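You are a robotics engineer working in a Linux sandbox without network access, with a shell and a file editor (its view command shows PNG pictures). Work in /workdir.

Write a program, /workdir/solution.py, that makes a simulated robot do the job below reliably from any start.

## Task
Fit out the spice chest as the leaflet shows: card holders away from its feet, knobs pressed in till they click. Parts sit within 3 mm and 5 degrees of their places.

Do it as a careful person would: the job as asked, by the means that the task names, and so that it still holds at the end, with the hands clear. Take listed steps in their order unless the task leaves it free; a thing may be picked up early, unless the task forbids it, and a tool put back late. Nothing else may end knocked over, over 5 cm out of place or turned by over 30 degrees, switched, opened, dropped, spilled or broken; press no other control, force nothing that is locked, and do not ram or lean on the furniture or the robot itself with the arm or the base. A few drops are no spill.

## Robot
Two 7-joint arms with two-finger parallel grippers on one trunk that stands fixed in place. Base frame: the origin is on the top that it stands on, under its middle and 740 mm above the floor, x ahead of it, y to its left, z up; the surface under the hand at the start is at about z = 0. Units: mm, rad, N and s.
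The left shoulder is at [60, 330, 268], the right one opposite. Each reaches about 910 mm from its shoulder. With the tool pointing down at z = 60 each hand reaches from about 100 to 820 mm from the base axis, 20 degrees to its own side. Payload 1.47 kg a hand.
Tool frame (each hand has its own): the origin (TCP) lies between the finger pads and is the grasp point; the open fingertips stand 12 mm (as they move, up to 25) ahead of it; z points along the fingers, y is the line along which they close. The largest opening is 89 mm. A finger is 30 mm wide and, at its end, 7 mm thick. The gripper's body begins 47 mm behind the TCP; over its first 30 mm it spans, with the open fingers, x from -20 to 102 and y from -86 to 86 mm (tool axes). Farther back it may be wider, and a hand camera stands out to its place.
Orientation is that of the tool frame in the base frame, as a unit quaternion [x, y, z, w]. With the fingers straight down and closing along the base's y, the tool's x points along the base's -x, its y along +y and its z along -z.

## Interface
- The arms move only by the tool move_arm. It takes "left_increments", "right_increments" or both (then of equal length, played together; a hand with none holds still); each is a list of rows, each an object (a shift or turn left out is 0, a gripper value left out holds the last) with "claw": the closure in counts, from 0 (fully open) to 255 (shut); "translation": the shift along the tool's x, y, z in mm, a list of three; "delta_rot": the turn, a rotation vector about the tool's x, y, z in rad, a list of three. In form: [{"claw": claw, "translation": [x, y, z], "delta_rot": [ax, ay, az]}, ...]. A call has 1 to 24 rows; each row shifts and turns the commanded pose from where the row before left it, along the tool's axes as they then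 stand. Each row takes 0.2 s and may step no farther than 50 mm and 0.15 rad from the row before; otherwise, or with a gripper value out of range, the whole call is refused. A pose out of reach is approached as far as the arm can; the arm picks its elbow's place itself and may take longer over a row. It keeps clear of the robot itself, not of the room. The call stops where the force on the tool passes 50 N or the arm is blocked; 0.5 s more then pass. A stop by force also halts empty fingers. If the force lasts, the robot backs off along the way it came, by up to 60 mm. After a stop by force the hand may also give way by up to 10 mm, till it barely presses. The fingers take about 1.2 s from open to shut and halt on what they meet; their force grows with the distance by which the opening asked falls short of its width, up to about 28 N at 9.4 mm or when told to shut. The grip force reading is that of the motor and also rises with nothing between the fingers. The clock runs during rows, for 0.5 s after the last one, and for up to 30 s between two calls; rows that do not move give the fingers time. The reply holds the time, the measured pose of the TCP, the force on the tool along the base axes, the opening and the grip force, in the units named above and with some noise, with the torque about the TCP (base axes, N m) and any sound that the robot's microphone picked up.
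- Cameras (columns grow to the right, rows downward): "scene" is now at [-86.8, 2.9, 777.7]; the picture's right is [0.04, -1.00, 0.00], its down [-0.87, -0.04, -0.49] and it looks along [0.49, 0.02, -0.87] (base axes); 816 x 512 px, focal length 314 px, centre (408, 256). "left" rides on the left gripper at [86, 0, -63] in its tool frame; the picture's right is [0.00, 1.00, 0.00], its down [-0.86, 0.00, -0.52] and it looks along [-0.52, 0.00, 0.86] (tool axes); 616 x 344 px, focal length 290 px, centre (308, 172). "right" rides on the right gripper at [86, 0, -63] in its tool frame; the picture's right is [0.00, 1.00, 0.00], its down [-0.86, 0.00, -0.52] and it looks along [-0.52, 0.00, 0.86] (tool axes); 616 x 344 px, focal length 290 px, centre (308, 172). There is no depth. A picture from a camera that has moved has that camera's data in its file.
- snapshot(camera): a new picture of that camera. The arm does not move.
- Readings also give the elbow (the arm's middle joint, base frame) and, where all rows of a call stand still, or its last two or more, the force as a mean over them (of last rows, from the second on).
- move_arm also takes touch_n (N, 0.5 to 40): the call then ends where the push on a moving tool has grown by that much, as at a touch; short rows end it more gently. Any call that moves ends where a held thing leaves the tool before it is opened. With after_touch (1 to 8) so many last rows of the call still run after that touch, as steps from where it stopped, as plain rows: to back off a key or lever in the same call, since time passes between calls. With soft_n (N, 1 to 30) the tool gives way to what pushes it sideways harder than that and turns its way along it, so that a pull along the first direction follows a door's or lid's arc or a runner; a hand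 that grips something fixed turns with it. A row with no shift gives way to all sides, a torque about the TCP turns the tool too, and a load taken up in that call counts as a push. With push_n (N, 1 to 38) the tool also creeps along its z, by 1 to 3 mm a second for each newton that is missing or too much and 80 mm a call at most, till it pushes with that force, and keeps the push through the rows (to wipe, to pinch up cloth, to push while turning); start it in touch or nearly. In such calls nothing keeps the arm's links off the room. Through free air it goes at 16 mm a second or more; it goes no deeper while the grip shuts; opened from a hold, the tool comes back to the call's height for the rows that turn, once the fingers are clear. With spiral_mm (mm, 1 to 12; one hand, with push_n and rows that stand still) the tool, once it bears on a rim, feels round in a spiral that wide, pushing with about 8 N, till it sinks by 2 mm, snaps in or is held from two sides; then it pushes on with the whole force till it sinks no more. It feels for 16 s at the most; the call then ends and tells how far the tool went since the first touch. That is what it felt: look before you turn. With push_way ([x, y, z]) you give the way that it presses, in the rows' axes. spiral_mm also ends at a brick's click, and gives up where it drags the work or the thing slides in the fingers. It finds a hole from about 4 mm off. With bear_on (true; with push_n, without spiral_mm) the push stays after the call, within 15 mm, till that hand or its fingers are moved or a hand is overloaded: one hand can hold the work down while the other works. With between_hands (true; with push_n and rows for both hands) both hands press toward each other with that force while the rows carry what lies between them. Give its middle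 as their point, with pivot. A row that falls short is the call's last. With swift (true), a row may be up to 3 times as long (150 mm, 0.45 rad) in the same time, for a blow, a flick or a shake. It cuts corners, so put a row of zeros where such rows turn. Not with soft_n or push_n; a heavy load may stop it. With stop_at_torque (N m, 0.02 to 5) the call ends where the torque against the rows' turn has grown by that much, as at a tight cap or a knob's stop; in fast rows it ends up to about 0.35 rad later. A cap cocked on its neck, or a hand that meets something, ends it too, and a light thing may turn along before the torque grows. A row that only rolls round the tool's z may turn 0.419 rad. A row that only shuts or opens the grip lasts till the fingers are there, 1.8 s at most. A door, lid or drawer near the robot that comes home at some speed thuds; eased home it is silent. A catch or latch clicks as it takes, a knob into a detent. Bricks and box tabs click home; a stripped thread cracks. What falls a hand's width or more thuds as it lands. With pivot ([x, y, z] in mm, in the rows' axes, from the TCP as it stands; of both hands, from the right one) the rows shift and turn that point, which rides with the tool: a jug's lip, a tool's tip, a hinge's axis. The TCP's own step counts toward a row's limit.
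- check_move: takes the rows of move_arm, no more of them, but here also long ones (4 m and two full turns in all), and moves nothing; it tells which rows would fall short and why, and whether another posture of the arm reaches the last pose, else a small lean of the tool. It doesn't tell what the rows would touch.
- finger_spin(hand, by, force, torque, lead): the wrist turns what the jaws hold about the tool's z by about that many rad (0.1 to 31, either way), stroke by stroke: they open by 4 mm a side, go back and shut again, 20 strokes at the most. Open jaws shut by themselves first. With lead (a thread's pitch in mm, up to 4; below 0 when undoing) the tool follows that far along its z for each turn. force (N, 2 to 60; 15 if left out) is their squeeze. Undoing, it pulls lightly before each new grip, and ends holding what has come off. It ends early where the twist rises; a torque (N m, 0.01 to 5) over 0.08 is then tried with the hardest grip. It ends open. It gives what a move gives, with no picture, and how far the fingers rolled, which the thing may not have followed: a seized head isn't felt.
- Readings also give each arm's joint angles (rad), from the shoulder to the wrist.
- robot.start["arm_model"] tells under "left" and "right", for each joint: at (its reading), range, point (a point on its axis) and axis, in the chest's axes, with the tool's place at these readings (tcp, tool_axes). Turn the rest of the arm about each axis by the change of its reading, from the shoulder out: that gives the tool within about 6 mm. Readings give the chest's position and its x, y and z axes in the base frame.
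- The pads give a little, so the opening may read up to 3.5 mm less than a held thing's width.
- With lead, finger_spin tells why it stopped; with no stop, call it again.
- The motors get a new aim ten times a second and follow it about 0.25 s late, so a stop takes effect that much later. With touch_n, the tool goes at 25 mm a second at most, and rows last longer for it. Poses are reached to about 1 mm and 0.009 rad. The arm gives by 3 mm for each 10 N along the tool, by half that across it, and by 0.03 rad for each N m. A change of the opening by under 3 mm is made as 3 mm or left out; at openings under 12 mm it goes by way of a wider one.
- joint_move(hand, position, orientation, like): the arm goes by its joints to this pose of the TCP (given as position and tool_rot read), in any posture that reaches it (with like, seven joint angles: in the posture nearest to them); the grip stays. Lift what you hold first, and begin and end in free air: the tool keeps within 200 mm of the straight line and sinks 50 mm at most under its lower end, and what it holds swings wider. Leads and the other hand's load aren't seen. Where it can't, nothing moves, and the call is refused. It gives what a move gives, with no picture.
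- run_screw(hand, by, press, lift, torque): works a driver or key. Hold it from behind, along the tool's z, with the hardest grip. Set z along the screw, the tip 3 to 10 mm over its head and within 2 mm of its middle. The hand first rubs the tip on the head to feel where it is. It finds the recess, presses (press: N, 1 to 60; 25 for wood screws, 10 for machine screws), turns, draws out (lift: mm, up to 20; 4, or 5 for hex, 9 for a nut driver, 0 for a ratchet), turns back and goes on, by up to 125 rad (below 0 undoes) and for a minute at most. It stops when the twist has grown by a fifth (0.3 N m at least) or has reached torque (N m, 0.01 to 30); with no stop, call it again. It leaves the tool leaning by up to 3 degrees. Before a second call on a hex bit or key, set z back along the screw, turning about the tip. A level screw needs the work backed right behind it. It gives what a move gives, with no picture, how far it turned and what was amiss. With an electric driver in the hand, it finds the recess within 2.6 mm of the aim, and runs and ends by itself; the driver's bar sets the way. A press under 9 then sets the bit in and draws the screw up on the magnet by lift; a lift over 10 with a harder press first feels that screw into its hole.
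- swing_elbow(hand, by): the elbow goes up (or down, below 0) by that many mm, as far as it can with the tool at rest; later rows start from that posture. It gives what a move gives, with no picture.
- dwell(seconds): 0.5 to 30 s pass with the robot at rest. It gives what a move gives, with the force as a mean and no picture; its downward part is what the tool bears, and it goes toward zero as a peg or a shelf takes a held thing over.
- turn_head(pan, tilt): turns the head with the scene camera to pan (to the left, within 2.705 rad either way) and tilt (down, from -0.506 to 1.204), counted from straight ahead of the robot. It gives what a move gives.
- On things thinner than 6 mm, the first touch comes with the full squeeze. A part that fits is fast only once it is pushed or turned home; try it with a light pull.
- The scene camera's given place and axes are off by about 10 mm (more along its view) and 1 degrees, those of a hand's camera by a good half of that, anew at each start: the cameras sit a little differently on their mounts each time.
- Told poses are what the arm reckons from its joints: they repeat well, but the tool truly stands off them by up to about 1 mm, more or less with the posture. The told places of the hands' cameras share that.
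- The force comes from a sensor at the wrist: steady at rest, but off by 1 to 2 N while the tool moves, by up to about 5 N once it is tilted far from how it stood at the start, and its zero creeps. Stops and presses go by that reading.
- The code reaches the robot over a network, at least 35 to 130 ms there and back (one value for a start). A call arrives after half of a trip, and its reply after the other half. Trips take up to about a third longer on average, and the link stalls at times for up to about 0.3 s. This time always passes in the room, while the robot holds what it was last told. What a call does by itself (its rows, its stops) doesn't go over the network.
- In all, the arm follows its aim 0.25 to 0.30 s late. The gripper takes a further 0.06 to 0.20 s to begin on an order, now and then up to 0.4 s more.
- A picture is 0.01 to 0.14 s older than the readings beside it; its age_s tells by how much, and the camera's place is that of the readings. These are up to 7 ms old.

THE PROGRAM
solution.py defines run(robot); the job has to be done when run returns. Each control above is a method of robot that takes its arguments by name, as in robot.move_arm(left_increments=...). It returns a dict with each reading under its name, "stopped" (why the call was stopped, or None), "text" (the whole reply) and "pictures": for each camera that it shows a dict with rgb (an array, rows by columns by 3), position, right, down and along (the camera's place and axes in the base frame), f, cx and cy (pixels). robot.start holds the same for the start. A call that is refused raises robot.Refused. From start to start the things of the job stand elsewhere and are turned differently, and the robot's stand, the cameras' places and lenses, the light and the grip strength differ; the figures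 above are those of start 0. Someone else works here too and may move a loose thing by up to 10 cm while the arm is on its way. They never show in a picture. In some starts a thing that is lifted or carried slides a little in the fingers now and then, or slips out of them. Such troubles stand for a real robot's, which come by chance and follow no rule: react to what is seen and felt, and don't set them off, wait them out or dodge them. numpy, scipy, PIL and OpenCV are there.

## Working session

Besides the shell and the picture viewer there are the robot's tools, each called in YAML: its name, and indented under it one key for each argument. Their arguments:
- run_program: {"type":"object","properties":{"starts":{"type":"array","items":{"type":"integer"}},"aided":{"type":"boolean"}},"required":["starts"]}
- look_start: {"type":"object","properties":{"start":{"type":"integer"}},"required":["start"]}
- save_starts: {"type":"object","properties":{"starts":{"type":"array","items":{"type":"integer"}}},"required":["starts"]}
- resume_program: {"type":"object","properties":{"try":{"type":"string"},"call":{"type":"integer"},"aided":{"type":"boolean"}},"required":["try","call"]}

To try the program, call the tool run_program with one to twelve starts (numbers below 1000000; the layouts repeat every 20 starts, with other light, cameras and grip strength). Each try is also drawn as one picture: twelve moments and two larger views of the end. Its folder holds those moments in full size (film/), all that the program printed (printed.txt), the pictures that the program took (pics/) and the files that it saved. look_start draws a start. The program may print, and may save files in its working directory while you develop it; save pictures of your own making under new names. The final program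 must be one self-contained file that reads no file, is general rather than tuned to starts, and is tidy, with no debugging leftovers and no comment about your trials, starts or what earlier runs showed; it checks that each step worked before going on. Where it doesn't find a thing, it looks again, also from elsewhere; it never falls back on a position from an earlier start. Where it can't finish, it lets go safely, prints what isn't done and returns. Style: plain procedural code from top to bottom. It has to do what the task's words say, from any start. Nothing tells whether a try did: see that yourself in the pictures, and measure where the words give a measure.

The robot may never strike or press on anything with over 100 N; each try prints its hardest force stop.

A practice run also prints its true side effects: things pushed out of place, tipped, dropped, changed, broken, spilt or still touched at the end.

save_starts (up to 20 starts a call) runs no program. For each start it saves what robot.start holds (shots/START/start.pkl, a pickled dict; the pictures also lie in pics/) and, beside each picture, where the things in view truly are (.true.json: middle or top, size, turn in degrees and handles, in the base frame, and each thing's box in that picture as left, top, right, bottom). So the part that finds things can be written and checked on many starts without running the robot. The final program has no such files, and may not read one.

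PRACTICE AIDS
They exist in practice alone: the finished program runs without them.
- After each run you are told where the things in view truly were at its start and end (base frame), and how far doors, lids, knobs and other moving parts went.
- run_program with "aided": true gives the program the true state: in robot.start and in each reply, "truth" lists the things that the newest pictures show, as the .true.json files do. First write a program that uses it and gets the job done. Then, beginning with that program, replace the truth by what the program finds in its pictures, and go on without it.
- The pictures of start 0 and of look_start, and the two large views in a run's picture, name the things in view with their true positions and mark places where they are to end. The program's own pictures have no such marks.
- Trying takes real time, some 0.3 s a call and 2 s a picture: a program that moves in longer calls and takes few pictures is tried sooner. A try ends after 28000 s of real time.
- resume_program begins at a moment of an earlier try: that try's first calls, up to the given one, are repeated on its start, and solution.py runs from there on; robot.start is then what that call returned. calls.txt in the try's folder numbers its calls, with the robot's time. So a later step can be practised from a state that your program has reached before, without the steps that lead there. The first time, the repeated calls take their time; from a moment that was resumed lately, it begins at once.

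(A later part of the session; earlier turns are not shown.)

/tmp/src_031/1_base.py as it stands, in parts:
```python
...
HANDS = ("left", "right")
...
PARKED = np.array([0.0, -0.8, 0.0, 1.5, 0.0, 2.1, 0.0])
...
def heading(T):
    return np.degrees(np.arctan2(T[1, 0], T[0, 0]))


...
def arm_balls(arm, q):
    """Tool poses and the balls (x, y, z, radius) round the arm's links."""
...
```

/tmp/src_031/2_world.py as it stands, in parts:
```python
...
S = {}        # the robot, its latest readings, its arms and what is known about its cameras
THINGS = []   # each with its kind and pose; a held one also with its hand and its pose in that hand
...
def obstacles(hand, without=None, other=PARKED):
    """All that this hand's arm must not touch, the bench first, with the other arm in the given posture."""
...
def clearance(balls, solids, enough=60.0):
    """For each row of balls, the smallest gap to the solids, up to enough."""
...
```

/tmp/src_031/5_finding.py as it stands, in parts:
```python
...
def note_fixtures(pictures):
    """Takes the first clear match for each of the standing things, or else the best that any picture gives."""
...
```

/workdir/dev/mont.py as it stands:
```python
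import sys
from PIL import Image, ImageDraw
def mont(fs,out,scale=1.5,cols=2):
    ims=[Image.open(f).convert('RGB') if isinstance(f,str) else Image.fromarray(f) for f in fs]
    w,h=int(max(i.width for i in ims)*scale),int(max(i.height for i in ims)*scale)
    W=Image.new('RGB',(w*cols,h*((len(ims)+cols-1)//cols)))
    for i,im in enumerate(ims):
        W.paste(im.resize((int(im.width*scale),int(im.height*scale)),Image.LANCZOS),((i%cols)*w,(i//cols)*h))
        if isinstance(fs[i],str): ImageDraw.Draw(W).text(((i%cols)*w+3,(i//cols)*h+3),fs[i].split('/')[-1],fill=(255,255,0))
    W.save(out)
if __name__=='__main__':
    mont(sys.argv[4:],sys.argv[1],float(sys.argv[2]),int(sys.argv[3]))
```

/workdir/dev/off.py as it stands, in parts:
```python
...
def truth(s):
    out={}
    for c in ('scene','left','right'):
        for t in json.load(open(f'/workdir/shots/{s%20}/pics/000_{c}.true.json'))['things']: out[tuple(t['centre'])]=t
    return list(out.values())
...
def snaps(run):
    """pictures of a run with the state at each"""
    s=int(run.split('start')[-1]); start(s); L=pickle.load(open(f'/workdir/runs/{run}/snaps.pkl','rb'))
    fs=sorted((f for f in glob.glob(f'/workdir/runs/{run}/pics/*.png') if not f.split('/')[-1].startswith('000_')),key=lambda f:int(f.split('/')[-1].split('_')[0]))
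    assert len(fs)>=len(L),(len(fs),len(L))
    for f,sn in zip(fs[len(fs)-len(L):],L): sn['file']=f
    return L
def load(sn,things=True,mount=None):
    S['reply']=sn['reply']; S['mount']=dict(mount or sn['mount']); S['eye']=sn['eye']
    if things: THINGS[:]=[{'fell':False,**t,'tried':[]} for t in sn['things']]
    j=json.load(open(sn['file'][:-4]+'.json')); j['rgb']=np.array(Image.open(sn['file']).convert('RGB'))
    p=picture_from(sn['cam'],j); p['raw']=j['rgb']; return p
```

```bash
cd /workdir; cat src/3_motion.py; cat dev/off.py; cat dev/x2.py; cat dev/debug.py
```

```text
# ---------------------------------------------------------------- moving

def order(control, **arguments):
    """Calls a control and keeps its readings."""
    reply = getattr(S["robot"], control)(**arguments)
    S["reply"] = reply
    S["clicks"] += any(word in str(reply.get("heard")) for word in ("snap", "click"))
    for thing in THINGS:
        if thing["hand"]:
            thing["pose"] = tool(thing["hand"]) @ thing["held"]
    if reply["stopped"] and "as was asked" not in reply["stopped"]: log("   STOP:", reply["stopped"][:130]) #D
    return reply


def tool(hand):
    T = shift(*S["reply"][hand + "_position"])
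    T[:3, :3] = Rotation.from_quat(S["reply"][hand + "_tool_rot"]).as_matrix()
    return T


def joints(hand):
    return np.array(S["reply"][hand + "_joint angles"])


def opening(hand):
    return S["reply"][hand + "_grip_width"]


def force(hand):
    return np.array(S["reply"].get(hand + "_mean force", S["reply"][hand + "_contact_force"]))


def load_of(hand):
    return next((thing for thing in THINGS if thing["hand"] == hand), None)


def lose(thing, how):
    thing.update(hand=None, fell=True)
    forget(thing)
    raise Trouble(f"the {thing['kind']} {how}")


def check_load(hand):
    thing = load_of(hand)
    if thing and ("left the tool" in (S["reply"]["stopped"] or "") or opening(hand) < 2):
        lose(thing, "slipped out of the fingers")


def between(A, B, pace=45.0):
    """Poses on the straight way from A to B, each no more than one row from the last."""
    spin = rotation_vector(inv(A) @ B)
    count = int(max(apart(A, B)[0] / pace, np.linalg.norm(spin) / 0.14)) + 1
    way = []
    for share in np.arange(1, count + 1) / count:
        way.append(A @ twist(np.r_[0, 0, 0, spin * share]))
        way[-1][:3, 3] = A[:3, 3] + (B - A)[:3, 3] * share
    return way


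def glide(hand, *poses, pace=30.0, rest=0, **options):
    """Moves the tool straight through the poses. Gives the reason why it stopped short, if it did."""
    way = [S["aim"][hand]]
    for pose in poses:
        way += between(way[-1], pose, pace)
    steps = [inv(a) @ b for a, b in zip(way, way[1:])] + [np.eye(4)] * rest
    rows = [{"translation": step[:3, 3].tolist(), "delta_rot": rotation_vector(step).tolist()} for step in steps]
    for first in range(0, len(rows), 24):
        stopped = order("move_arm", **{hand + "_increments": rows[first:first + 24]}, **options)["stopped"]
        S["aim"][hand] = tool(hand) if stopped or "soft_n" in options else way[-1]
        check_load(hand)
        if stopped:
            return stopped
    return None


def set_fingers(hand, width):
    claw = int(np.clip(round((OPEN - width) / 0.349), 0, 255))
    order("move_arm", **{hand + "_increments": [{"claw": claw}]})


def posture_costs(hand, q, good, solids):
    """What speaks against each posture: things near the arm, joint limits, a stretched or folded arm, a straight wrist."""
    arm, costs = S["arms"][hand], np.full(len(q), np.inf)
    if good.any():
        q = q[good]
        gripper = hand_balls(OPEN)
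        gap = np.minimum(clearance(arm_balls(arm, q)[1], solids), own_gap(arm, q, gripper[gripper[:, 3] > 5]))
        spare = np.minimum(q - arm["range"][:, 0], arm["range"][:, 1] - q).min(1)
        excess = np.array([0.4 - spare, 0.95 - q[:, 3], q[:, 3] - 2.7, 0.45 - np.abs(q[:, 5])])
        costs[good] = np.where(gap > 12, 2 * (1 - gap / 60) ** 2, np.inf) + [6, 4, 6, 6] @ excess.clip(0)
    return costs


def reach(hand, goals, solids):
    """The best posture for each tool pose and its cost, which is infinite where there is none."""
    best, costs = np.zeros((len(goals), 7)), np.full(len(goals), np.inf)
    for swivel in (0.0, 0.5, -0.5, 1.0, -1.0):
        todo = np.flatnonzero(costs > abs(swivel) + 0.3)
        if len(todo):
            q, good = postures(S["arms"][hand], goals[todo], swivel)
            cost = abs(swivel) + posture_costs(hand, q, good, solids)
            better = cost < costs[todo]
            best[todo[better]], costs[todo[better]] = q[better], cost[better]
    return best, costs


def route(hand, goal, attempt):
    """Postures that lead to the goal posture with the arm, the hand and its load clear of everything.

    Each attempt after the first takes another detour.
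    """
    arm, solids, start = S["arms"][hand], obstacles(hand, other=joints(OTHER[hand])), joints(hand)
    balls, load = hand_balls(opening(hand)), load_of(hand)
    if load:
        balls = np.vstack([balls, part_balls(load["kind"], load["held"])])

    def bodies(q):
        T, links = arm_balls(arm, q)
        return links, carried(T, balls)

    def fitting(q, margin):
        """Which postures keep the margin. Near an end of the way that has less, it is enough to draw off."""
        good = own_gap(arm, q, balls) > least
        for body, end, room in zip(bodies(q), ends, rooms):
            moved = np.linalg.norm(body[:, None, :, :3] - end[..., :3], axis=3)
            body[..., 3] += np.minimum((room[:, None] + 0.1 * moved).min(1), margin)
            good &= clearance(body, solids, 1) > 0
        return good

    @functools.cache
    def free(a, b):
        q = np.linspace(nodes[a], nodes[b], int(np.abs((nodes[b] - nodes[a]) * sway).max() / 0.03) + 4)
        return fitting(q[2::7], margin).all() and fitting(q, margin).all()

    ends, sway = bodies(np.array([start, goal])), np.array([1, 1, 1, 1, 0.5, 0.5, 0.3])
    rooms = [clearance(end, solids, 23) - 3 for end in ends]
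    least = min(own_gap(arm, np.array([start, goal]), balls).min() - 3, 20)
    chance = np.random.default_rng(attempt)
    for margin, count in ((30, 0), (30, 150), (12, 400)):
        shares = np.repeat(chance.uniform(-0.3, 1.3, (count, 3)).clip(0, 1), (1, 3, 3), axis=1)
        vias = start + (goal - start) * shares + chance.normal(0, sway, (count, 7)) * chance.choice([0.12, 0.3, 0.6], (count, 1))
        vias = vias[((vias > arm["range"][:, 0] + 0.12) & (vias < arm["range"][:, 1] - 0.12)).all(1) & (vias[:, 3] > 0.7)]
        vias = vias[(forward(arm, vias)[0][:, 2, 2] < -0.2) & fitting(vias, margin + 5)]
        nodes = np.vstack([start, goal, vias])
        lengths = np.linalg.norm(nodes[:, None] - nodes, axis=2) + 0.5
        if attempt > 1:
            lengths[0, 1] = lengths[1, 0] = np.inf
        free.cache_clear()
        for _ in range(2 * count + 1):
            after, way = dijkstra(lengths, indices=1, return_predecessors=True)[1], [0]
            while after[way[-1]] >= 0:
                way.append(after[way[-1]])
            blocked = next((step for step in zip(way, way[1:]) if not free(*step)), None)
            if not blocked:
                break
            lengths[blocked] = lengths[blocked[::-1]] = np.inf
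        if not blocked and way[-1] == 1:
            return nodes[way]
    raise Trouble("no free way for the arm")


def legs(arm, a, b):
    """Splits a swing until the tool keeps close to the straight line in each piece."""
    path = forward(arm, np.linspace(a, b, 9))[0][:, :3, 3]
    bow = path - np.linspace(path[0], path[-1], 9)
    if np.abs(b - a)[:6].max() < 1.2 and abs(b - a)[6] < 2.8 and np.abs(bow).max() < 80 and bow[:, 2].min() > -25:
        return [b]
    return legs(arm, a, (a + b) / 2) + legs(arm, (a + b) / 2, b)


def in_posture(hand, q, slack=30):
    """Whether every link of the arm is about where these joint angles put it."""
    wanted, found = arm_balls(S["arms"][hand], [q, joints(hand)])[1]
    return np.linalg.norm(wanted - found, axis=1).max() < slack and abs(joints(hand) - q)[4:].max() < 0.5


def swing(hand, q, pose):
    """One move by the joints. Tells whether the robot took it."""
    try:
        stopped = order("joint_move", hand=hand, position=pose[:3, 3].tolist(), like=q.tolist(),
                        orientation=Rotation.from_matrix(pose[:3, :3]).as_quat().tolist())["stopped"]
    except S["robot"].Refused:
        log("   refused", joints(hand), q) #D
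        return False
    S["aim"][hand] = tool(hand) if stopped else pose
    check_load(hand)
    if stopped:
        raise Trouble(f"the {hand} arm met something")
    return True


def travel(hand, goal, pose=None):
    """Swings the arm to a posture; pose is the exact tool pose that it stands for."""
    arm = S["arms"][hand]
    for attempt in range(5):
        way = route(hand, goal, attempt)
        stops = [q for a, b in zip(way, way[1:]) for q in legs(arm, a, b)]
        for q in stops:
            last = q is stops[-1]
            if not swing(hand, q, pose if last and pose is not None else forward(arm, q)[0][0]):
                break
            if not in_posture(hand, q, 60 if last else 30):
                log("   posture off", joints(hand) - q, q) #D
                break
        else:
            return
    raise Trouble(f"the {hand} arm cannot swing there")


def go(hand, pose):
    """Brings the tool to a pose by a free way, with the other arm parked."""
    q, cost = reach(hand, pose[None], obstacles(hand))
    if not np.isfinite(cost[0]):
        raise Trouble("out of reach")
    park(OTHER[hand])
    travel(hand, q[0], pose)


def park(hand):
    """Takes an arm out of the way. If it cannot swing from where it is, it first feels its way up and forward."""
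    if not in_posture(hand, PARKED):
        try:
            travel(hand, PARKED)
        except Trouble:
            glide(hand, shift(40, 0, 90) @ tool(hand), pace=5, touch_n=8)
            travel(hand, PARKED)
# offline helpers: exec the sources, load saved pictures
import sys,glob,json,pickle,time,os
from PIL import Image
for f in sorted(glob.glob('/workdir/src/[0-9]_*.py')): exec(compile(open(f).read(),f,'exec'))
exec(open('/workdir/dev/debug.py').read())
sys.path.insert(0,'/workdir/dev')
from mont import mont
def start(s):
    st=pickle.load(open(f'/workdir/shots/{s%20}/start.pkl','rb'))
    S.update(blanks=[],doubts=[],slots=[],eye={h:MOUNT for h in HANDS},reply=dict(st),arms={h:arm_chain(st['arm_model'][h],shift(0,0,268)) for h in HANDS},mount={c:np.zeros(6) for c in ('left','right','scene')})
    THINGS.clear(); return st
MOUNT=np.eye(4); MOUNT[:3,:3]=np.array([[0,1,0],[-0.8545,0,-0.5194],[-0.5194,0,0.8545]]).T; MOUNT[:3,3]=86,0,-63
def pic(f,width=88.7,parked=False):
    j=json.load(open(f[:-4]+'.json')); j['rgb']=np.array(Image.open(f).convert('RGB')); cam=f[:-4].split('_')[-1].rstrip('0123456789')
    if cam in HANDS:
        T=np.eye(4); T[:3,:3]=np.transpose([j['right'],j['down'],j['along']]); T[:3,3]=j['position']; T=T@inv(MOUNT)
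        S['reply'][cam+'_position']=T[:3,3]; S['reply'][cam+'_tool_rot']=Rotation.from_matrix(T[:3,:3]).as_quat(); S['reply'][cam+'_grip_width']=width
    if parked:
        for h in HANDS: S['reply'][h+'_joint angles']=PARKED
    p=picture_from(cam,j); p['raw']=j['rgb']; return p
def truth(s):
    out={}
    for c in ('scene','left','right'):
        for t in json.load(open(f'/workdir/shots/{s%20}/pics/000_{c}.true.json'))['things']: out[tuple(t['centre'])]=t
    return list(out.values())
def mount0():
    S['mount']['left']=np.array([-1.81,-5.89,1.13,.0063,.0002,.0092]); S['mount']['right']=np.array([-1.89,2.04,3.4,.0071,.0101,.0073])
def snaps(run):
    """pictures of a run with the state at each"""
    s=int(run.split('start')[-1]); start(s); L=pickle.load(open(f'/workdir/runs/{run}/snaps.pkl','rb'))
    fs=sorted((f for f in glob.glob(f'/workdir/runs/{run}/pics/*.png') if not f.split('/')[-1].startswith('000_')),key=lambda f:int(f.split('/')[-1].split('_')[0]))
    assert len(fs)>=len(L),(len(fs),len(L))
    for f,sn in zip(fs[len(fs)-len(L):],L): sn['file']=f
    return L
def load(sn,things=True,mount=None):
    S['reply']=sn['reply']; S['mount']=dict(mount or sn['mount']); S['eye']=sn['eye']
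    if things: THINGS[:]=[{'fell':False,**t,'tried':[]} for t in sn['things']]
    j=json.load(open(sn['file'][:-4]+'.json')); j['rgb']=np.array(Image.open(sn['file']).convert('RGB'))
    p=picture_from(sn['cam'],j); p['raw']=j['rgb']; return p
import pickle
_look=look; SNAPS=[]
def look(camera):
    p=_look(camera)
    SNAPS.append({'cam':camera,'reply':{k:v for k,v in S['reply'].items() if k not in('pictures','text','truth','arm_model')},'things':[dict(t) for t in THINGS],'mount':dict(S['mount']),'eye':S['eye'],'arms':S['arms'],'slots':S['slots']})
    pickle.dump(SNAPS,open('snaps.pkl','wb'))
    return p
def again(robot,run,k=-1):
    sn=pickle.load(open(f'/workdir/runs/{run}/snaps.pkl','rb'))[k]; s=int(run.split('start')[-1])
    st=pickle.load(open(f'/workdir/shots/{s%20}/start.pkl','rb'))
    S.update(robot=robot,clicks=0,blanks=[],doubts=[],slots=sn.get('slots',[]),mount=sn['mount'],eye=sn['eye'],arms=sn.get('arms') or {h:arm_chain(st['arm_model'][h],shift(z=268)) for h in HANDS})
    THINGS[:]=[{'score':1.,'fails':0,'fell':False,**t,'tried':[]} for t in sn['things']]; order('dwell',seconds=0.5); S['aim']={h:tool(h) for h in HANDS}
_order=order
def order(control,**a):
    r=_order(control,**a)
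    if r.get('heard'): log('   HEARD',r['heard'])
    return r


np.set_printoptions(precision=2, suppress=True, linewidth=170)
import sys
LOGFILE = open("log.txt", "a") if "/runs/" in __import__("os").getcwd() or __name__ != "__main__" else sys.stdout
def log(*a):
    print("%6.1f" % S.get("reply", {}).get("clock", 0), *[("%.2f" % x if isinstance(x, (float, np.floating)) else x) for x in a], flush=True, file=LOGFILE)
def overlay(p, items=None, s=2, crop=None):
    im = cv2.resize(p.get('raw', p['rgb']).clip(0, 255).astype(np.uint8), None, fx=s, fy=s, interpolation=cv2.INTER_CUBIC)
    allp = []
    for it in (items if items is not None else THINGS):
        kind, pose = (it['kind'], it['pose']) if isinstance(it, dict) else it
        T = inv(p['pose']) @ pose; e = outward(kind, inv(T)[:3, 3])[0]
        e = e[unhidden(p['pose'][:3, 3], apply(pose, e[:, :3]), hiders(p, it) if isinstance(it, dict) else p['robot'])]
        at = (pixels(p, apply(T, e[:, :3])) + .5) * s - .5; allp.append(at)
        for q in at:
            if abs(q).max() < 1e4: cv2.circle(im, tuple((q * 16).astype(int).tolist()), 12, (0, 255, 0), -1, cv2.LINE_AA, 4)
    if crop:
        m = np.vstack(allp); c = ((m.min(0) + m.max(0)) / 2).astype(int); x, y = np.maximum(c - crop // 2, 0); im = im[y:y + crop, x:x + crop]
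    return im
```

View /workdir/runs/033_start43/pics/005_scene.png

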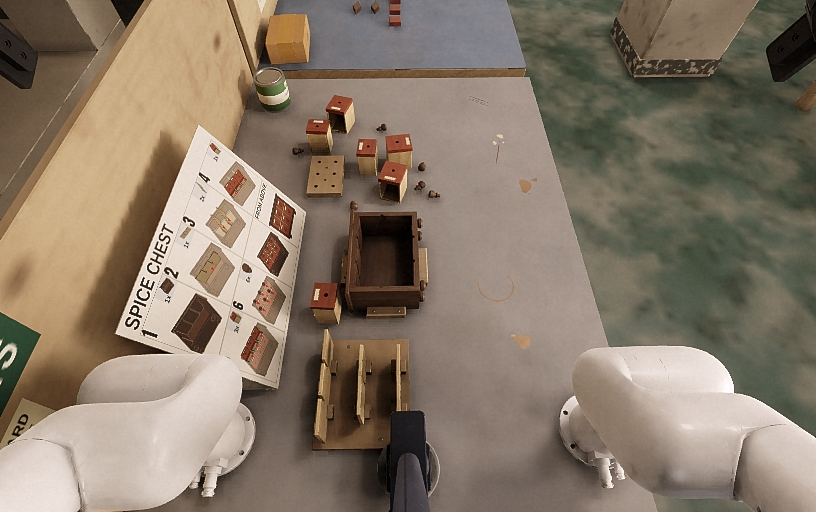

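```bash
cd /workdir; grep -H "board" runs/*_start3/log.txt runs/*_start23/log.txt runs/*_start43/log.txt runs/*_start103/log.txt | tail -20; grep -H "fixture" runs/031_start103/log.txt; cat > /tmp/a.py <<'E'
exec(open('/workdir/dev/off.py').read())
L=snaps('033_start43')
pics=[load(sn) for sn in L]
THINGS.clear()
note_fixtures(pics)
for t in THINGS: print(t['kind'],t['pose'][:3,3],heading(t['pose']))
for t in truth(43): print(t.get('name'),t['centre'],t.get('size'),t.get('turn_deg',t.get('turn')))
for h in HANDS:
    q=PARKED[None]
    T,b=arm_balls(S['arms'][h],q)
    print(h,[round(clearance(b[:,k:k+1],obstacles(h))[0]) for k in range(b.shape[1])])
    for q0 in np.arange(-1.5,1.6,.25):
        qq=PARKED.copy(); qq[0]=q0; qq[1]=0
        print(q0, clearance(arm_balls(S['arms'][h],qq[None])[1],obstacles(h)),end=' ')
    print()
E
python3 /tmp/a.py
```

```text
runs/022_start3/log.txt:   9.7 fixture back board 0.59 0.66 (array([410.57, 457.59,   0.  ]), np.float64(0.4))
runs/022_start3/log.txt:  70.2 fixture back board 0.61 0.66 (array([401.38, 458.99,  -0.  ]), np.float64(-0.9))
runs/023_start3/log.txt:   9.7 fixture back board 0.58 0.65 (array([404.87, 459.44,   0.  ]), np.float64(0.1))
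runs/023_start3/log.txt:  73.6 fixture back board 0.62 0.65 (array([408.96, 458.7 ,  -0.  ]), np.float64(-0.5))
runs/026_start23/log.txt:   8.3 fixture back board 0.52 0.30 (array([416.64, 566.57,  -0.  ]), np.float64(-0.1))
runs/026_start23/log.txt:  75.0 fixture back board 0.52 0.30 (array([403.87, 584.13,  -0.  ]), np.float64(-0.4))
runs/030_start23/log.txt:  11.7 board 22.15 412.73
runs/030_start23/log.txt:  87.7 board 25.66 423.73
runs/030_start23/log.txt:  87.7 RESULT back board [  0.   423.73] 0
runs/033_start43/log.txt:  12.0 board 18.13 408.28
runs/031_start103/log.txt:  12.2 board 20.73 412.97
runs/031_start103/log.txt:  95.4 board 17.71 418.15
runs/031_start103/log.txt:  12.2 fixture chest 0.84 1.00 (array([392.09,  37.58,  -0.  ]), np.float64(1.2))
runs/031_start103/log.txt:  12.2 fixture leaflet 0.58 0.83 (array([344.62, 246.54,   0.  ]), np.float64(0.4))
runs/031_start103/log.txt:  12.2 fixture leaflet 0.58 0.83 (array([344.62, 246.54,   0.  ]), np.float64(0.4))
runs/031_start103/log.txt:  12.2 fixture leaflet 0.58 0.81 (array([339.24, 245.46,   0.  ]), np.float64(0.2))
runs/031_start103/log.txt:  12.2 fixture rack 0.81 0.87 (array([128.41,  76.17,  -0.  ]), np.float64(0.7))
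runs/031_start103/log.txt:  12.2 fixture block 0.91 1.00 (array([662.99, 198.83,   0.  ]), np.float64(0.9))
runs/031_start103/log.txt:  95.4 fixture leaflet 0.61 0.88 (array([364.64, 251.03,  -0.  ]), np.float64(-0.7))
runs/031_start103/log.txt:  95.4 fixture leaflet 0.61 0.88 (array([364.64, 251.03,  -0.  ]), np.float64(-0.7))
runs/031_start103/log.txt:  95.4 fixture leaflet 0.61 0.88 (array([364.64, 251.03,  -0.  ]), np.float64(-0.7))
runs/031_start103/log.txt:  95.4 fixture rack 0.79 0.88 (array([135.  ,  80.28,  -0.  ]), np.float64(-0.1))
runs/031_start103/log.txt:  95.4 fixture block 0.92 1.00 (array([676.07, 195.49,  -0.  ]), np.float64(0.1))
  12.0 fixture chest 0.62 1.00 (array([378.35,  55.44,   0.  ]), np.float64(-0.8))
  12.0 fixture chest 0.75 1.00 (array([392.1 ,  40.45,  -0.  ]), np.float64(1.4))
  12.0 fixture leaflet 0.59 0.80 (array([316.11, 243.13,   0.  ]), np.float64(-0.4))
  12.0 fixture leaflet 0.59 0.80 (array([316.11, 243.13,   0.  ]), np.float64(-0.4))
  12.0 fixture leaflet 0.59 0.80 (array([316.11, 243.13,   0.  ]), np.float64(-0.4))
  12.0 fixture rack 0.75 0.87 (array([127.67,  80.22,  -0.  ]), np.float64(1.4))
  12.0 fixture block 0.89 1.00 (array([650.37, 200.78,  -0.  ]), np.float64(1.4))
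  12.0 board 18.07 408.46
chest [392.1   40.45  -0.  ] 1.3872225609702773
leaflet [316.11 243.13   0.  ] -0.36151204847942486
rack [127.67  80.22  -0.  ] 1.4094782013598959
block [650.37 200.78  -0.  ] 1.3909443310262182
short divider [129.27  15.24  80.  ] 1.4094782013598959
short divider [127.67  80.22  80.  ] 1.4094782013598959
short divider [126.07 145.2   80.  ] 1.4094782013598959
back board [382.22 448.8    0.  ] 1.3872225609702773
long divider [135.0, 145.0, 43.0] [180.0, 6.0, 74.0] None
short divider [135.0, 15.0, 43.0] [120.0, 6.0, 74.0] None
short divider [135.0, 80.0, 43.0] [120.0, 6.0, 74.0] None
deep drawer [623.0, 25.0, 37.0] [53.0, 61.0, 75.0] None
deep drawer [725.0, 10.0, 37.0] [53.0, 61.0, 75.0] None
deep drawer [878.0, 169.0, 37.0] [53.0, 61.0, 75.0] None
shallow drawer [299.0, 157.0, 37.0] [53.0, 45.0, 75.0] None
shallow drawer [791.0, 218.0, 37.0] [53.0, 45.0, 75.0] None
shallow drawer [710.0, 90.0, 37.0] [53.0, 45.0, 75.0] None
turned knob [609.0, -76.0, 8.0] [19.0, 19.0, 30.0] None
turned knob [769.0, 279.0, 8.0] [19.0, 19.0, 30.0] None
turned knob [857.0, 58.0, 8.0] [19.0, 19.0, 30.0] None
turned knob [579.0, 122.0, 8.0] [19.0, 19.0, 30.0] None
turned knob [708.0, -50.0, 8.0] [19.0, 19.0, 30.0] None
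turned knob [638.0, -40.0, 8.0] [19.0, 19.0, 30.0] None
leaflet [352.0, 333.0, 133.0] [420.0, 193.0, 265.0] None
left [11, 43, 56, 60, 60, 60, 49, 49, 48, 60, 60, 60, 38, 60, 60, 60, 60, 60, 60, 60, 60, 60, 60, 60, 60]
-1.5 [2.83] -1.25 [11.29] -1.0 [11.29] -0.75 [11.29] -0.5 [11.29] -0.25 [11.29] 0.0 [11.29] 0.25 [11.29] 0.5 [11.29] 0.75 [11.29] 1.0 [11.29] 1.25 [11.29] 1.5 [11.29] 
right [40, 45, 56, 60, 60, 60, 60, 60, 60, 60, 60, 60, 60, 60, 60, 60, 60, 60, 60, 60, 60, 60, 60, 60, 60]
-1.5 [40.] -1.25 [40.] -1.0 [40.] -0.75 [40.] -0.5 [40.] -0.25 [40.] 0.0 [40.] 0.25 [40.] 0.5 [40.] 0.75 [40.] 1.0 [40.] 1.25 [40.] 1.5 [13.74] 
```

```bash
cd /workdir; cat src/6_handling.py src/7_job.py
```

```text
# ---------------------------------------------------------------- choosing a grip

CARRY = 115.0   # how high the foot of a carried part goes
TOPPLE = 15.0   # how far the fingers hold an upturned knob off the bench when they lay it on its side


def grip(frame, tilt, width, inset, aside=0.0, flaw=0.0, final=False, spare=16):
    """A way to hold a part. The fingers close along the frame's y and come down its z, leaning by tilt.

    The frame's origin lies inset behind the fingertips and aside from their middle. A positive tilt lowers the
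    camera's side of the hand. Only a final grip can bring the part into the chest.
    """
    pose = frame @ turn("y", tilt) @ DOWN @ shift(-aside, 0, inset - tip_reach(width))
    return {"pose": pose, "width": width, "open": min(round(width) + spare, OPEN), "flaw": flaw, "final": final}


def low_grip(frame, lean, width, depth, aside=0.0, **details):
    """A grip on a small part on the bench, with the fingers' lowest corner depth under the frame's origin."""
    inset = depth * np.interp(abs(lean), (0, 15, 30), (1, 0.65, 0.46))
    if lean:
        aside = np.sign(lean) * max(16 - (depth - inset * np.cos(np.radians(lean))) / np.sin(np.radians(abs(lean))), 0)
    return grip(frame, lean, width, inset, aside, spare=9, **details)


def divider_grips():
    for x, spin, tilt in itertools.product((0, -25, 25), (0, 180), (0, 15, -15, 30, -30)):
        yield grip(shift(x, 0, -12) @ turn("z", spin), tilt, 6.0, 12, flaw=abs(x) / 10 + abs(tilt) / 20, final=True)


def drawer_grips(depth):
    """Grips on each face of a drawer, in its middle and at its ends. Only those across its front can put it in."""
    for side, spin, tilt, end in itertools.product(RESTS[DRAWERS[0]], (0, 90, 180, 270), range(-45, 46, 15), (-1, 0, 1)):
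        frame = shift(z=-HEIGHT / 2) @ inv(side) @ turn("z", spin)
        length, width, height = np.round(np.abs([53.0, depth, HEIGHT] @ frame[:3, :3]))
        frame = frame @ shift(end * (length / 2 - 11), 0, height / 2 - 9 - 2 * abs(end))
        front = side[2, 2] > 0.5 and not end
        if width == depth and frame[2, 3] < -24:
            frame, width = shift(y=-1.1) @ frame, depth - 2.7
        flaw = 1.5 + (45 - abs(tilt)) / 30 if end else abs(tilt) / 20 + 0.5 * (not front)
        if end * tilt >= 0 and end + tilt != -46:
            yield grip(frame, tilt, width, 9, flaw=flaw + (width == HEIGHT), final=front and width == 53 and abs(tilt) < 20)


def knob_grips():
    """A lying knob is taken with the hand leaning over its head, and put in with the hand leaning the other way.

    Where there is no room for that, it is taken any way round and laid down elsewhere.
    """
    head, lying = shift(z=KNOB_HEAD + 2), resting("knob", RESTS["knob"][0])
    skin = apply(lying, knob_model()[0].reshape(-1, 3))
    leans = [(lean, 0) for lean in (0, 15, -15, 30, -30, 38, -38, 45, -45, 53, -53)] + [(0, 9), (0, -9)]
    for spin, (lean, aside) in itertools.product(range(0, 360, 15), leans):
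        if spin % 180 == 0:
            yield low_grip(head @ turn("y", -76) @ turn("z", spin), lean, 19.0, 8.8, aside,
                           flaw=abs(lean) / 60 + abs(aside) / 9, final=spin > 0 and lean < -35)
            yield low_grip(shift(z=KNOB_HEAD) @ turn("y", 180) @ turn("z", spin), lean, 19.0, 6.0, aside,
                           flaw=2 + abs(lean) / 60 + abs(aside) / 9)
        elif lean % 15 == 0:
            across = skin @ turn("z", spin)[:3, 1]
            middle = (skin[across.argmin()] + skin[across.argmax()]) / 2
            yield low_grip(inv(lying) @ shift(*middle[:2], 7) @ turn("z", spin), lean, np.ptp(across), 5.8, aside,
                           flaw=2.5 + abs(lean) / 30 + abs(aside) / 9)
    for tilt in (0, 20, -20):
        yield grip(head, tilt, 19.0, 9 - abs(tilt) / 8, flaw=abs(tilt) / 20, final=tilt >= 0, spare=9)


@functools.cache
def grips_of(kind):
    return list(knob_grips() if kind == "knob" else divider_grips() if kind in DIVIDERS else drawer_grips(DEPTHS[kind]))


def hold_costs(hand, tools, widths, solids, rise):
    """What it costs to have the hand, so far open, at each pose and on the way there; infinite where it cannot be."""
    costs = np.where(tools[:, 2, 2] < -0.45, 0.0, np.inf)
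    for width, height in itertools.product(set(widths), (3.0, rise / 2, rise)):
        some = np.flatnonzero((widths == width) & np.isfinite(costs))
        if len(some):
            gap = clearance(carried(backed(tools[some], height), hand_balls(width)), solids)
            costs[some] += np.where(gap < 0.8, np.inf, 4 * (gap < 2.5) + 2 * (height > 3) * np.maximum(1 - gap / 25, 0) ** 2)
    some = np.flatnonzero(np.isfinite(costs))
    if len(some):
        q, above = reach(hand, backed(tools[some], rise), solids)
        costs[some] += (above + posture_costs(hand, *inverse(S["arms"][hand], tools[some], q), solids)) / 2
    return costs


def shortfall(kind, goal, held):
    """How far above its goal in the chest a part must be let go, so that the fingers stay off the rest."""
    if kind == "long divider":
        return 0.0
    width = {"short divider": 6.0, "knob": 19.0}.get(kind, 53.0)
    corners = [(x, y, tip_reach(width)) for x in (-15, 15) for y in (-width / 2, width / 2)]
    return max(RIM + 1.2 - apply(goal @ inv(held), corners)[:, 2].min(), 2.5)


def rise_from(kind, pose):
    return max(CARRY - lowest(kind, pose), 50)


def grip_costs(thing, poses, wanted=True, in_chest=False):
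    """The cost of holding a part: by hand, by pose and by grip. It is infinite for the grips that are not wanted."""
    kind = thing["kind"]
    costs = np.full((len(HANDS), len(poses), len(grips_of(kind))), np.inf)
    columns = np.flatnonzero(np.broadcast_to(wanted, costs.shape[2]))
    pairs = [(pose, grips_of(kind)[column]) for pose in poses for column in columns]
    tools = np.array([raised(pose @ one["pose"], in_chest and shortfall(kind, pose, inv(one["pose"]))) for pose, one in pairs])
    widths = np.array([one["open"] for _, one in pairs])
    for hand, rows in zip(HANDS, costs):
        rows[:, columns] = hold_costs(hand, tools, widths, obstacles(hand, thing), rise_from(kind, poses[0])).reshape(len(poses), -1)
    return costs


def free_spots(thing):
    """Places on the bare bench with room round them, the handiest first."""
    picture = S["bench"]
    spots = np.array(list(itertools.product(range(200, 701, 50), range(-450, 451, 50), [10.0])))
    round_about = spots[:, None] + np.array(list(itertools.product((-50, 0, 50), (-50, 0, 50), [-10])))
    at = pixels(picture, apply(inv(picture["pose"]), round_about))
    bare = (sample(colour_of(picture, "grey"), at) * within(picture, at)).mean(1)
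    room = clearance(np.c_[spots, np.zeros(len(spots))][:, None], obstacles("left", thing)[1:], 150)
    chosen = []
    for k in np.argsort(np.linalg.norm(spots[:, :2] - [400, 0], axis=1) - 2 * room):
        if bare[k] > 0.8 and room[k] > 75 and not near(chosen, spots[k], 90):
            chosen.append(spots[k] * [1, 1, 0])
    return chosen


def lying_at(spot, kind, rests):
    return [shift(*spot) @ turn("z", yaw) @ resting(kind, tipped) for tipped in rests for yaw in range(0, 360, 30)]


def plan(thing, goals):
    """Chooses a hand, a grip and where the part goes next: to a goal, or first to a better place on the bench."""
    kind, grips = thing["kind"], grips_of(thing["kind"])
    flaws, final = (np.array([one[key] for one in grips]) for key in ("flaw", "final"))
    starts = turns(thing["pose"], range(0, 360, 15) if kind == "knob" and abs(thing["pose"][2, 2]) > 0.9 else [0])
    takes, ends = grip_costs(thing, starts) + flaws, grip_costs(thing, goals, final, True)
    for hand, tried in thing["tried"]:
        takes[HANDS.index(hand)] += [[3 * (apart(start @ one["pose"], tried)[1] < 10) for one in grips] for start in starts]

    def choice(puts, poses):
        total = takes.min(1) + puts.min(1)
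        h, g = np.unravel_index(total.argmin(), total.shape)
        return total[h, g], starts[takes[h, :, g].argmin()], HANDS[h], grips[g], poses[puts[h, :, g].argmin()], puts is ends

    best = choice(ends, goals)
    handy = final | (takes.min((0, 1)) < takes.min() + 2.4)
    for rests, wanted, bearable in ((RESTS[kind][:1], handy, 6), (RESTS[kind], True, 25)):
        if best[0] > bearable and kind not in DIVIDERS and np.isfinite(takes.min()):
            for k, spot in enumerate(free_spots(thing)[:8 if len(rests) == 1 else 4]):
                poses, onward = lying_at(spot, kind, rests), ends.min(1)
                lays = holds = grip_costs(thing, poses, wanted)
                if kind == "knob" and thing["pose"][2, 2] < -0.9:
                    lays = np.minimum(holds, 4 + grip_costs(thing, raised(poses, TOPPLE), wanted))
                for _ in range(3):
                    puts = lays + 3 + (holds + flaws + onward[:, None]).min((0, 2))[:, None]
                    onward = np.minimum(onward, puts.min(1))
                best = min(best, choice(puts, poses), key=lambda option: option[0])
                if np.isfinite(best[0]) and (k or len(rests) > 1):
                    break
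    if not np.isfinite(best[0]):
        raise Trouble(f"no way to handle the {kind} where it lies")
    S["plan cost"] = best[0] #D
    thing["pose"] = best[1]
    return best[2:]


# ---------------------------------------------------------------- taking and placing parts

def grip_made(kind, grip, width):
    """The grip that the shut fingers have, if any. A knob that is taken askew swings into line with them."""
    ways = [grip] + grips_of(kind) * (kind == "knob")
    ways = [one for one in ways if -4 < width - one["width"] < 2 and apart(one["pose"], grip["pose"])[1] < 65]
    return min(ways, key=lambda one: abs(width - one["width"]) * (one is not grip) + apart(one["pose"], grip["pose"])[1] / 20, default=None)


def take(thing, hand, grip):
    """Picks a part up, after a last look at it from just above."""
    kind, planned = thing["kind"], thing["pose"]
    rise = rise_from(kind, planned)
    thing["tried"].append((hand, planned @ grip["pose"]))
    go(hand, backed(planned @ grip["pose"], rise))
    set_fingers(hand, grip["open"])
    glide(hand, backed(planned @ grip["pose"], 50))
    picture = look(hand)
    solids = hiders(picture, thing)
    shown = scores(picture, kind, planned, solids)[1][0]
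    score, _, pose = match_near(picture, kind, [planned], 10, solids)
    pose = refine(picture, kind, pose, solids, [3, 3, 0.5, 1e-5, 1e-5, 0.05])[0]
    log("   before grip", kind, score, shown, pose[:3, 3] - planned[:3, 3], apart(pose, planned)[1]) #D
    if shown < 0.4:
        pose = planned
    elif score < SURE - 0.06 or apart(pose, planned)[0] > 12 or apart(pose, planned)[1] > 12:
        raise Trouble(f"the {kind} is no longer where it was")
    goal = pose @ grip["pose"]
    stopped = glide(hand, backed(goal, 35)) or glide(hand, backed(goal, 4), pace=5, touch_n=5)
    if not stopped and kind == "knob" and abs(pose[2, 2]) < 0.5:
        touched = glide(hand, raised(goal, -5), pace=1.01, touch_n=2.5)
        log("   table at", tool(hand)[2, 3] - goal[2, 3], force(hand)) #D
        goal = raised(goal, tool(hand)[2, 3] - goal[2, 3] + 1.6 if touched else -3)
    if not stopped:
        glide(hand, goal)
        set_fingers(hand, 0)
        log("   gripped", opening(hand), force(hand)) #D
    got = grip_made(kind, grip, opening(hand))
    if stopped or not got:
        set_fingers(hand, grip["open"])
        raise Trouble(f"the fingers did not get hold of the {kind}")
    thing.update(hand=hand, held=inv(got["pose"]), grip=got, home=goal @ inv(got["pose"]))
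    glide(hand, backed(goal, rise))


def measure_held(pictures, thing):
    """Finds how a part sits between the fingers, where it may have slid or swung. The first picture leads."""
    kind, hand = thing["kind"], tool(thing["hand"])
    solids = [hiders(picture, thing) for picture in pictures]
    pads = hand @ shift(*apply(thing["held"], MIDDLE[kind]) if kind == "knob" else (0, 0, tip_reach(opening(thing["hand"])) - 9))
    best = (0.0, 0.0, thing["held"])
    for span, swings, roll in ((0, [0], 0.004), (6, range(-6, 7, 2), 0.004), (20, range(-30, 31, 3), 0.004), (6, [0], 0.06)):
        if best[1] < (0.78 if roll < 0.01 else 0.55):
            guesses = [pads @ turn("y", angle) @ inv(pads) @ hand @ thing["held"] for angle in swings]
            start = inv(pads) @ search(pictures[0], kind, guesses, span, solids[0], hand[:3, [0, 2]].T)[1]
            x, share = fit([(picture, kind, screens, lambda x, into=inv(picture["pose"]) @ pads: into @ twist(x) @ start)
                            for picture, screens in zip(pictures, solids)], np.array([2, 0.25, 1.5, roll, 0.04, roll]),
                           (4, 2.5, 1.5, 1.5) if roll < 0.01 else (12, 8, 4, 2.5, 1.5))
            pose = pads @ twist(x) @ start
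            best = max(best, (scores(pictures[0], kind, pose, solids[0])[0][0], share, inv(hand) @ pose),
                       key=lambda match: match[0] + match[1])
    change = inv(inv(hand) @ pads) @ best[2] @ inv(inv(thing["grip"]["pose"])) @ inv(hand) @ pads #D
    log("   held", kind, best[0], best[1], change[:3, 3], np.degrees(rotation_vector(change))) #D
    thing["held"] = best[2]
    thing["pose"] = hand @ thing["held"]


def chest_in(picture):
    """The chest's pose as this picture shows it, which is what counts for the arm that took it."""
    chest = of_kind("chest")[0]
    solids = hiders(picture, chest)
    best = (0.0, chest["pose"])
    for span in (0, 5):
        if best[0] < 0.75:
            guess = search(picture, "chest", [chest["pose"]], span, solids)[1]
            best = max(best, refine(picture, "chest", guess, solids, np.array([2, 2, 1, 0.003, 0.003, 0.004]))[::-1],
                       key=lambda match: match[0])
    log("   chest", best[0], (inv(chest["pose"]) @ best[1])[:3, 3], np.degrees(rotation_vector(inv(chest["pose"]) @ best[1]))) #D
    return best[1]


def sight(thing, place):
    """Measures the held part against the chest. Gives the pose of the part's place as seen from here.

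    A divider shows only its edge to the hand that holds it, so the other hand looks at its face.
    """
    hand = thing["hand"]
    pictures = [look(hand)]
    chest = chest_in(pictures[0])
    if thing["kind"] in DIVIDERS:
        side = view_of(middle_of(thing) - 25 * UP, 290, [OTHER[hand]], without=thing, across=thing["pose"][:3, 0], slope=35)
        side["pose"] = chest @ inv(chest_in(side)) @ side["pose"]
        pictures.insert(0, side)
        park(OTHER[hand])
    measure_held(pictures, thing)
    return chest @ place


def feel_in(hand, seat, spacing):
    """Lowers the tool to its seat. Where the part catches, lifts it a little and tries beside. Tells if it got there."""
    for k in range(10):
        aim = shift(*spacing * k ** 0.5 * np.array([np.cos(2.4 * k), np.sin(2.4 * k)])) @ seat
        height = S["aim"][hand][2, 3] - seat[2, 3]
        if k:
            glide(hand, raised(S["aim"][hand], 3.5), raised(aim, height + 3.5), raised(aim, height + 1.5))
        caught = glide(hand, raised(aim, max(height - 7, -1)), pace=1.01, touch_n=2.5)
        if not caught and height > 6:
            caught = glide(hand, raised(aim, -1), pace=3, touch_n=6)
        log("   peck", k, "at", tool(hand)[2, 3] - seat[2, 3], force(hand), bool(caught)) #D
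        if tool(hand)[2, 3] < seat[2, 3] + 1.2:
            return True
    return False


def let_go(thing, pose, rise):
    hand = thing["hand"]
    thing.update(hand=None, pose=pose)
    set_fingers(hand, opening(hand) + 10)
    glide(hand, raised(S["aim"][hand], rise))


def put_down(thing, pose):
    """Sets a held part on the bench, or a divider in its rack."""
    hand, rise = thing["hand"], rise_from(thing["kind"], pose)
    go(hand, raised(pose @ inv(thing["held"]), rise))
    if thing["kind"] in DRAWERS:
        measure_held([look(hand)], thing)
    goal = pose @ inv(thing["held"])
    glide(hand, raised(goal, 40 if thing["kind"] not in DIVIDERS else 24))
    if thing["kind"] in DIVIDERS:
        feel_in(hand, raised(goal, 7), 0.6)
    if not glide(hand, raised(S["aim"][hand], min(goal[2, 3] + 12 - S["aim"][hand][2, 3], 0)), pace=5, touch_n=5):
        glide(hand, raised(S["aim"][hand], -17), pace=1.01, touch_n=2)
    log("   put down at", tool(hand)[2, 3] - goal[2, 3]) #D
    let_go(thing, pose, rise)


def set_aside(thing):
    """Puts a held part where it can be taken again. If the arm gets to no such place, sets it on what lies below."""
    hand, kind = thing["hand"], thing["kind"]
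    if kind in DIVIDERS:
        others = [other["pose"][:3, 3] for other in loose(*DIVIDERS) if other is not thing]
        poses = [slot for slot in S["slots"] if not near(others, slot[:3, 3], 30)]
    else:
        as_held = shift(*-thing["pose"][:3, 3]) @ thing["pose"]
        poses = [pose for spot in free_spots(thing)[:3] for pose in lying_at(spot, kind, RESTS[kind] + [as_held])]
    poses = np.array(poses + [thing["home"]])
    costs = hold_costs(hand, raised(poses @ inv(thing["held"]), 6), np.full(len(poses), opening(hand) + 10), obstacles(hand, thing), CARRY)
    for k in np.argsort(costs + 6 * (np.abs(poses[:, 2, 2] - RESTS[kind][0][2, 2]) > 0.01))[:3]:
        with contextlib.suppress(Trouble):
            if thing["hand"] and np.isfinite(costs[k]):
                put_down(thing, poses[k])
    if thing["hand"]:
        glide(hand, raised(tool(hand), -lowest(kind, thing["pose"])), pace=3, touch_n=3)
        let_go(thing, thing["pose"], CARRY)


def put_in(thing, goal):
    """Carries a held part over its place in the chest, feels it in and lets go."""
    hand, kind, chest = thing["hand"], thing["kind"], of_kind("chest")[0]["pose"]
    place, length = inv(chest) @ goal, RIM - lowest(kind, goal)
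    go(hand, raised(goal @ inv(thing["held"]), length + 35))
    for spacing in (0.33, 0.45, 0.6, 0.4, 0.8)[:5 if kind in DIVIDERS else 3]:
        glide(hand, raised(goal @ inv(thing["held"]), length + 22))
        goal = sight(thing, place)
        seat = raised(goal @ inv(thing["held"]), shortfall(kind, goal, thing["held"]))
        room = clearance(carried(raised(seat, 3)[None], hand_balls(opening(hand))), obstacles(hand, thing))[0]
        log("   room", room, "short", shortfall(kind, goal, thing["held"])) #D
        if room < -2 or shortfall(kind, goal, thing["held"]) > (4.5 if kind == "knob" else 38):
            raise Trouble(f"the {kind} has slid too far in the fingers")
        leeway = shift(*1.1 * (kind in DRAWERS) * goal[:3, 1])
        glide(hand, leeway @ raised(goal @ inv(thing["held"]), length + 4))
        if feel_in(hand, leeway @ seat, spacing * (2.5 if kind == "knob" else 1)):
            if kind in DRAWERS:
                glide(hand, inv(leeway) @ S["aim"][hand])
            log("   seated", force(hand), opening(hand), "short", shortfall(kind, goal, thing["held"])) #D
            return let_go(thing, chest @ place, 55)
    raise Trouble(f"the {kind} does not go in")


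def shows_in_place(picture, thing, pose):
    """Whether the picture shows the part at this pose in the chest: a knob's outline, or the colours of any other's top."""
    kind, solids = thing["kind"], hiders(picture, thing)
    if kind == "knob":
        lying = likeliest(recognise(picture, [kind], apply(pose, 8 * UP), 8, solids))[0]
        return match_near(picture, kind, [raised(pose, 1)], 4, solids)[0] > max(SURE - 0.02, lying - 0.01)
    top = box_model(kind)[1]
    top = top[(top[:, 2] >= 0) & unhidden(picture["pose"][:3, 3], apply(pose, top[:, :3]), picture["robot"])]
    at = pixels(picture, apply(inv(picture["pose"]) @ pose, top[:, :3]))
    top, at = top[within(picture, at)], np.round(at[within(picture, at)]).astype(int)
    return picture["colours"][at[:, 1], at[:, 0], top[:, 3].astype(int)].sum() > 0.5 * len(top)


def press_home(thing):
    """Presses a part in the chest with the shut fingertips: a knob till it clicks, any other till it is flush."""
    kind, options = thing["kind"], []
    crown = shift(*thing["pose"][:3, 3] + UP * (KNOB[-1, 0] if kind == "knob" else 0))
    tools = np.array([crown @ turn("z", yaw) @ turn("x", lean) @ DOWN @ shift(0, -5 * np.sign(lean), -tip_reach(0))
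                      for yaw in range(0, 360, 30) for lean in (0, 15, -15)])
    for hand in HANDS:
        q, costs = reach(hand, raised(tools, 55), obstacles(hand))
        costs += (hold_costs(hand, tools, np.zeros(len(tools)), obstacles(hand, thing), 55)
                  + 0.5 * np.abs(q - joints(hand)).max(1) + 150 * (1 + tools[:, 2, 2]))
        options += zip(costs, [hand] * len(tools), tools)
    clicks = S["clicks"]
    for _, hand, top in sorted(options, key=lambda option: option[0])[:4]:
        go(hand, raised(top, 55))
        set_fingers(hand, 0)
        if kind == "knob" and not shows_in_place(look(hand), thing, thing["pose"]):
            lose(thing, "does not stand in its hole")
        zero = force(hand)
        glide(hand, raised(top, 12 if kind == "knob" else 36))
        touched = glide(hand, raised(top, -4), pace=1.5 if kind == "knob" else 3, touch_n=3)
        log("   touch", tool(hand)[2, 3] - top[2, 3], bool(touched)) #D
        for _ in range(24 * bool(touched)):
            push, proud = force(hand) - zero, tool(hand)[2, 3] - top[2, 3]
            if S["clicks"] > clicks or push[2] > (34 if kind == "knob" else 20 if proud > 1.2 else 6):
                break
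            glide(hand, shift(*0.35 * push[:2], -2.5) @ S["aim"][hand])
            log("   press", (tool(hand) - top)[:3, 3], force(hand) - zero) #D
        proud = tool(hand)[2, 3] - top[2, 3]
        glide(hand, raised(S["aim"][hand], top[2, 3] + 55 - S["aim"][hand][2, 3]))
        set_fingers(hand, OPEN)
        if not touched:
            lose(thing, "is not in its place")
        if S["clicks"] > clicks or (kind != "knob" and proud < 2.2):
            return
    print(f"The {kind} was pressed firmly, but may not be home.")


# ---------------------------------------------------------------- the job

# The leaflet's steps: each part with its place in the chest, and the turns about the upright that make no difference.
STEPS = ([("long divider", shift(0, 11, RIM), (0, 180))]
         + [("short divider", shift(x, 3, RIM), (90,)) for x in (-30, 30)]
         + [(kind, shift(x, ROWS[kind], RIM), (0,)) for kind in DRAWERS for x in COLUMNS]
         + [("knob", shift(x, ROWS[kind] + HOLE, RIM), range(0, 360, 30)) for x in sorted(COLUMNS, key=abs) for kind in DRAWERS])


def wake(robot):
    THINGS.clear()
    S.clear()
    S.update(robot=robot, reply=robot.start, clicks=0, blanks=[], doubts=[], slots=[])
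    S["mount"] = {camera: np.zeros(6) for camera in HANDS + ("scene",)}
    trunk = frame_of(robot.start["chest position"], robot.start["chest axes"])
    S["arms"] = {hand: arm_chain(robot.start["arm_model"][hand], trunk) for hand in HANDS}
    S["aim"] = {hand: tool(hand) for hand in HANDS}
    S["eye"] = {hand: inv(tool(hand)) @ camera_pose(robot.start["pictures"][hand]) for hand in HANDS}


def clear_hands():
    """Sets aside whatever is held, and lifts the open hands away from the work."""
    for hand in HANDS:
        for _ in range(3):
            thing = load_of(hand)
            foot = lowest(thing["kind"], thing["pose"]) if thing else tool(hand)[2, 3] - 40
            with contextlib.suppress(Trouble):
                if foot < CARRY - 2:
                    glide(hand, backed(tool(hand), CARRY - foot))
                if thing:
                    set_aside(thing)
        if opening(hand) < OPEN - 3 and not load_of(hand):
            set_fingers(hand, OPEN)


def recover(thing, goal):
    """Finds out where a part is after something went amiss with it. Gives it if it is in its place after all."""
    S.update({"last seen": middle_of(thing), "blanks": []})
    hopeful = near([thing["pose"][:3, 3]], goal[:3, 3], 40) and (thing["tried"] or not thing["fell"])
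    if hopeful and shows_in_place(view_of(goal[:3, 3], 230, without=thing), thing, goal):
        forget(thing)
        return new_thing(thing["kind"], goal)
    if thing["fell"]:
        trace(thing)
    return None


def move_on(thing, goals):
    """Brings a loose part into the chest, or first to a better place on the bench. Tells if it is in."""
    thing["sure"] = False
    hand, how, pose, in_chest = plan(thing, goals)
    log("PLAN", thing["kind"], hand, in_chest, S["plan cost"], thing["pose"][:3, 3], thing["pose"][2, :3], "->", pose[:3, 3], pose[2, :3], "lean", round(np.degrees(np.arccos(-(thing["pose"] @ how["pose"])[2, 2].clip(-1, 1)))), "width", how["width"]) #D
    take(thing, hand, how)
    if in_chest:
        put_in(thing, pose)
    else:
        put_down(thing, pose)
        thing.update(tried=[], fails=0, score=1.0)
        clear_hands()
    return in_chest


def fit_part(kind, place, spins):
    """Gets one part into its place, and begins again where something goes amiss."""
    goals, amiss = [of_kind("chest")[0]["pose"] @ place @ turn("z", spin) for spin in spins], None
    for _ in range(20):
        thing, amiss = amiss, None
        try:
            thing = thing and recover(thing, goals[0])
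            if not thing:
                glance(kind)
                thing = find(kind)
                if not thing:
                    break
                if not move_on(thing, goals):
                    continue
            press_home(thing)
            thing["done"] = True
            log("DONE", kind) #D
            return
        except Trouble as trouble:
            print(f"Trying again: {trouble}.")
            log("TROUBLE", trouble) #D
            clear_hands()
            if thing:
                thing["fails"] += 1
                amiss = thing
    raise Trouble(f"no {kind} could be brought into its place")


def run(robot):
    wake(robot)
    steps = list(STEPS)
    try:
        survey()
        read_rack()
        while steps:
            fit_part(*steps[0])
            steps.pop(0)
        print("The chest is fitted out.")
    except Trouble as trouble:
        print(f"Stopped, because {trouble}. Not fitted: {', '.join(step[0] for step in steps)}.")
        log("STOPPED", trouble) #D
    with contextlib.suppress(Trouble):
        clear_hands()
        for hand in HANDS:
            park(hand)
```

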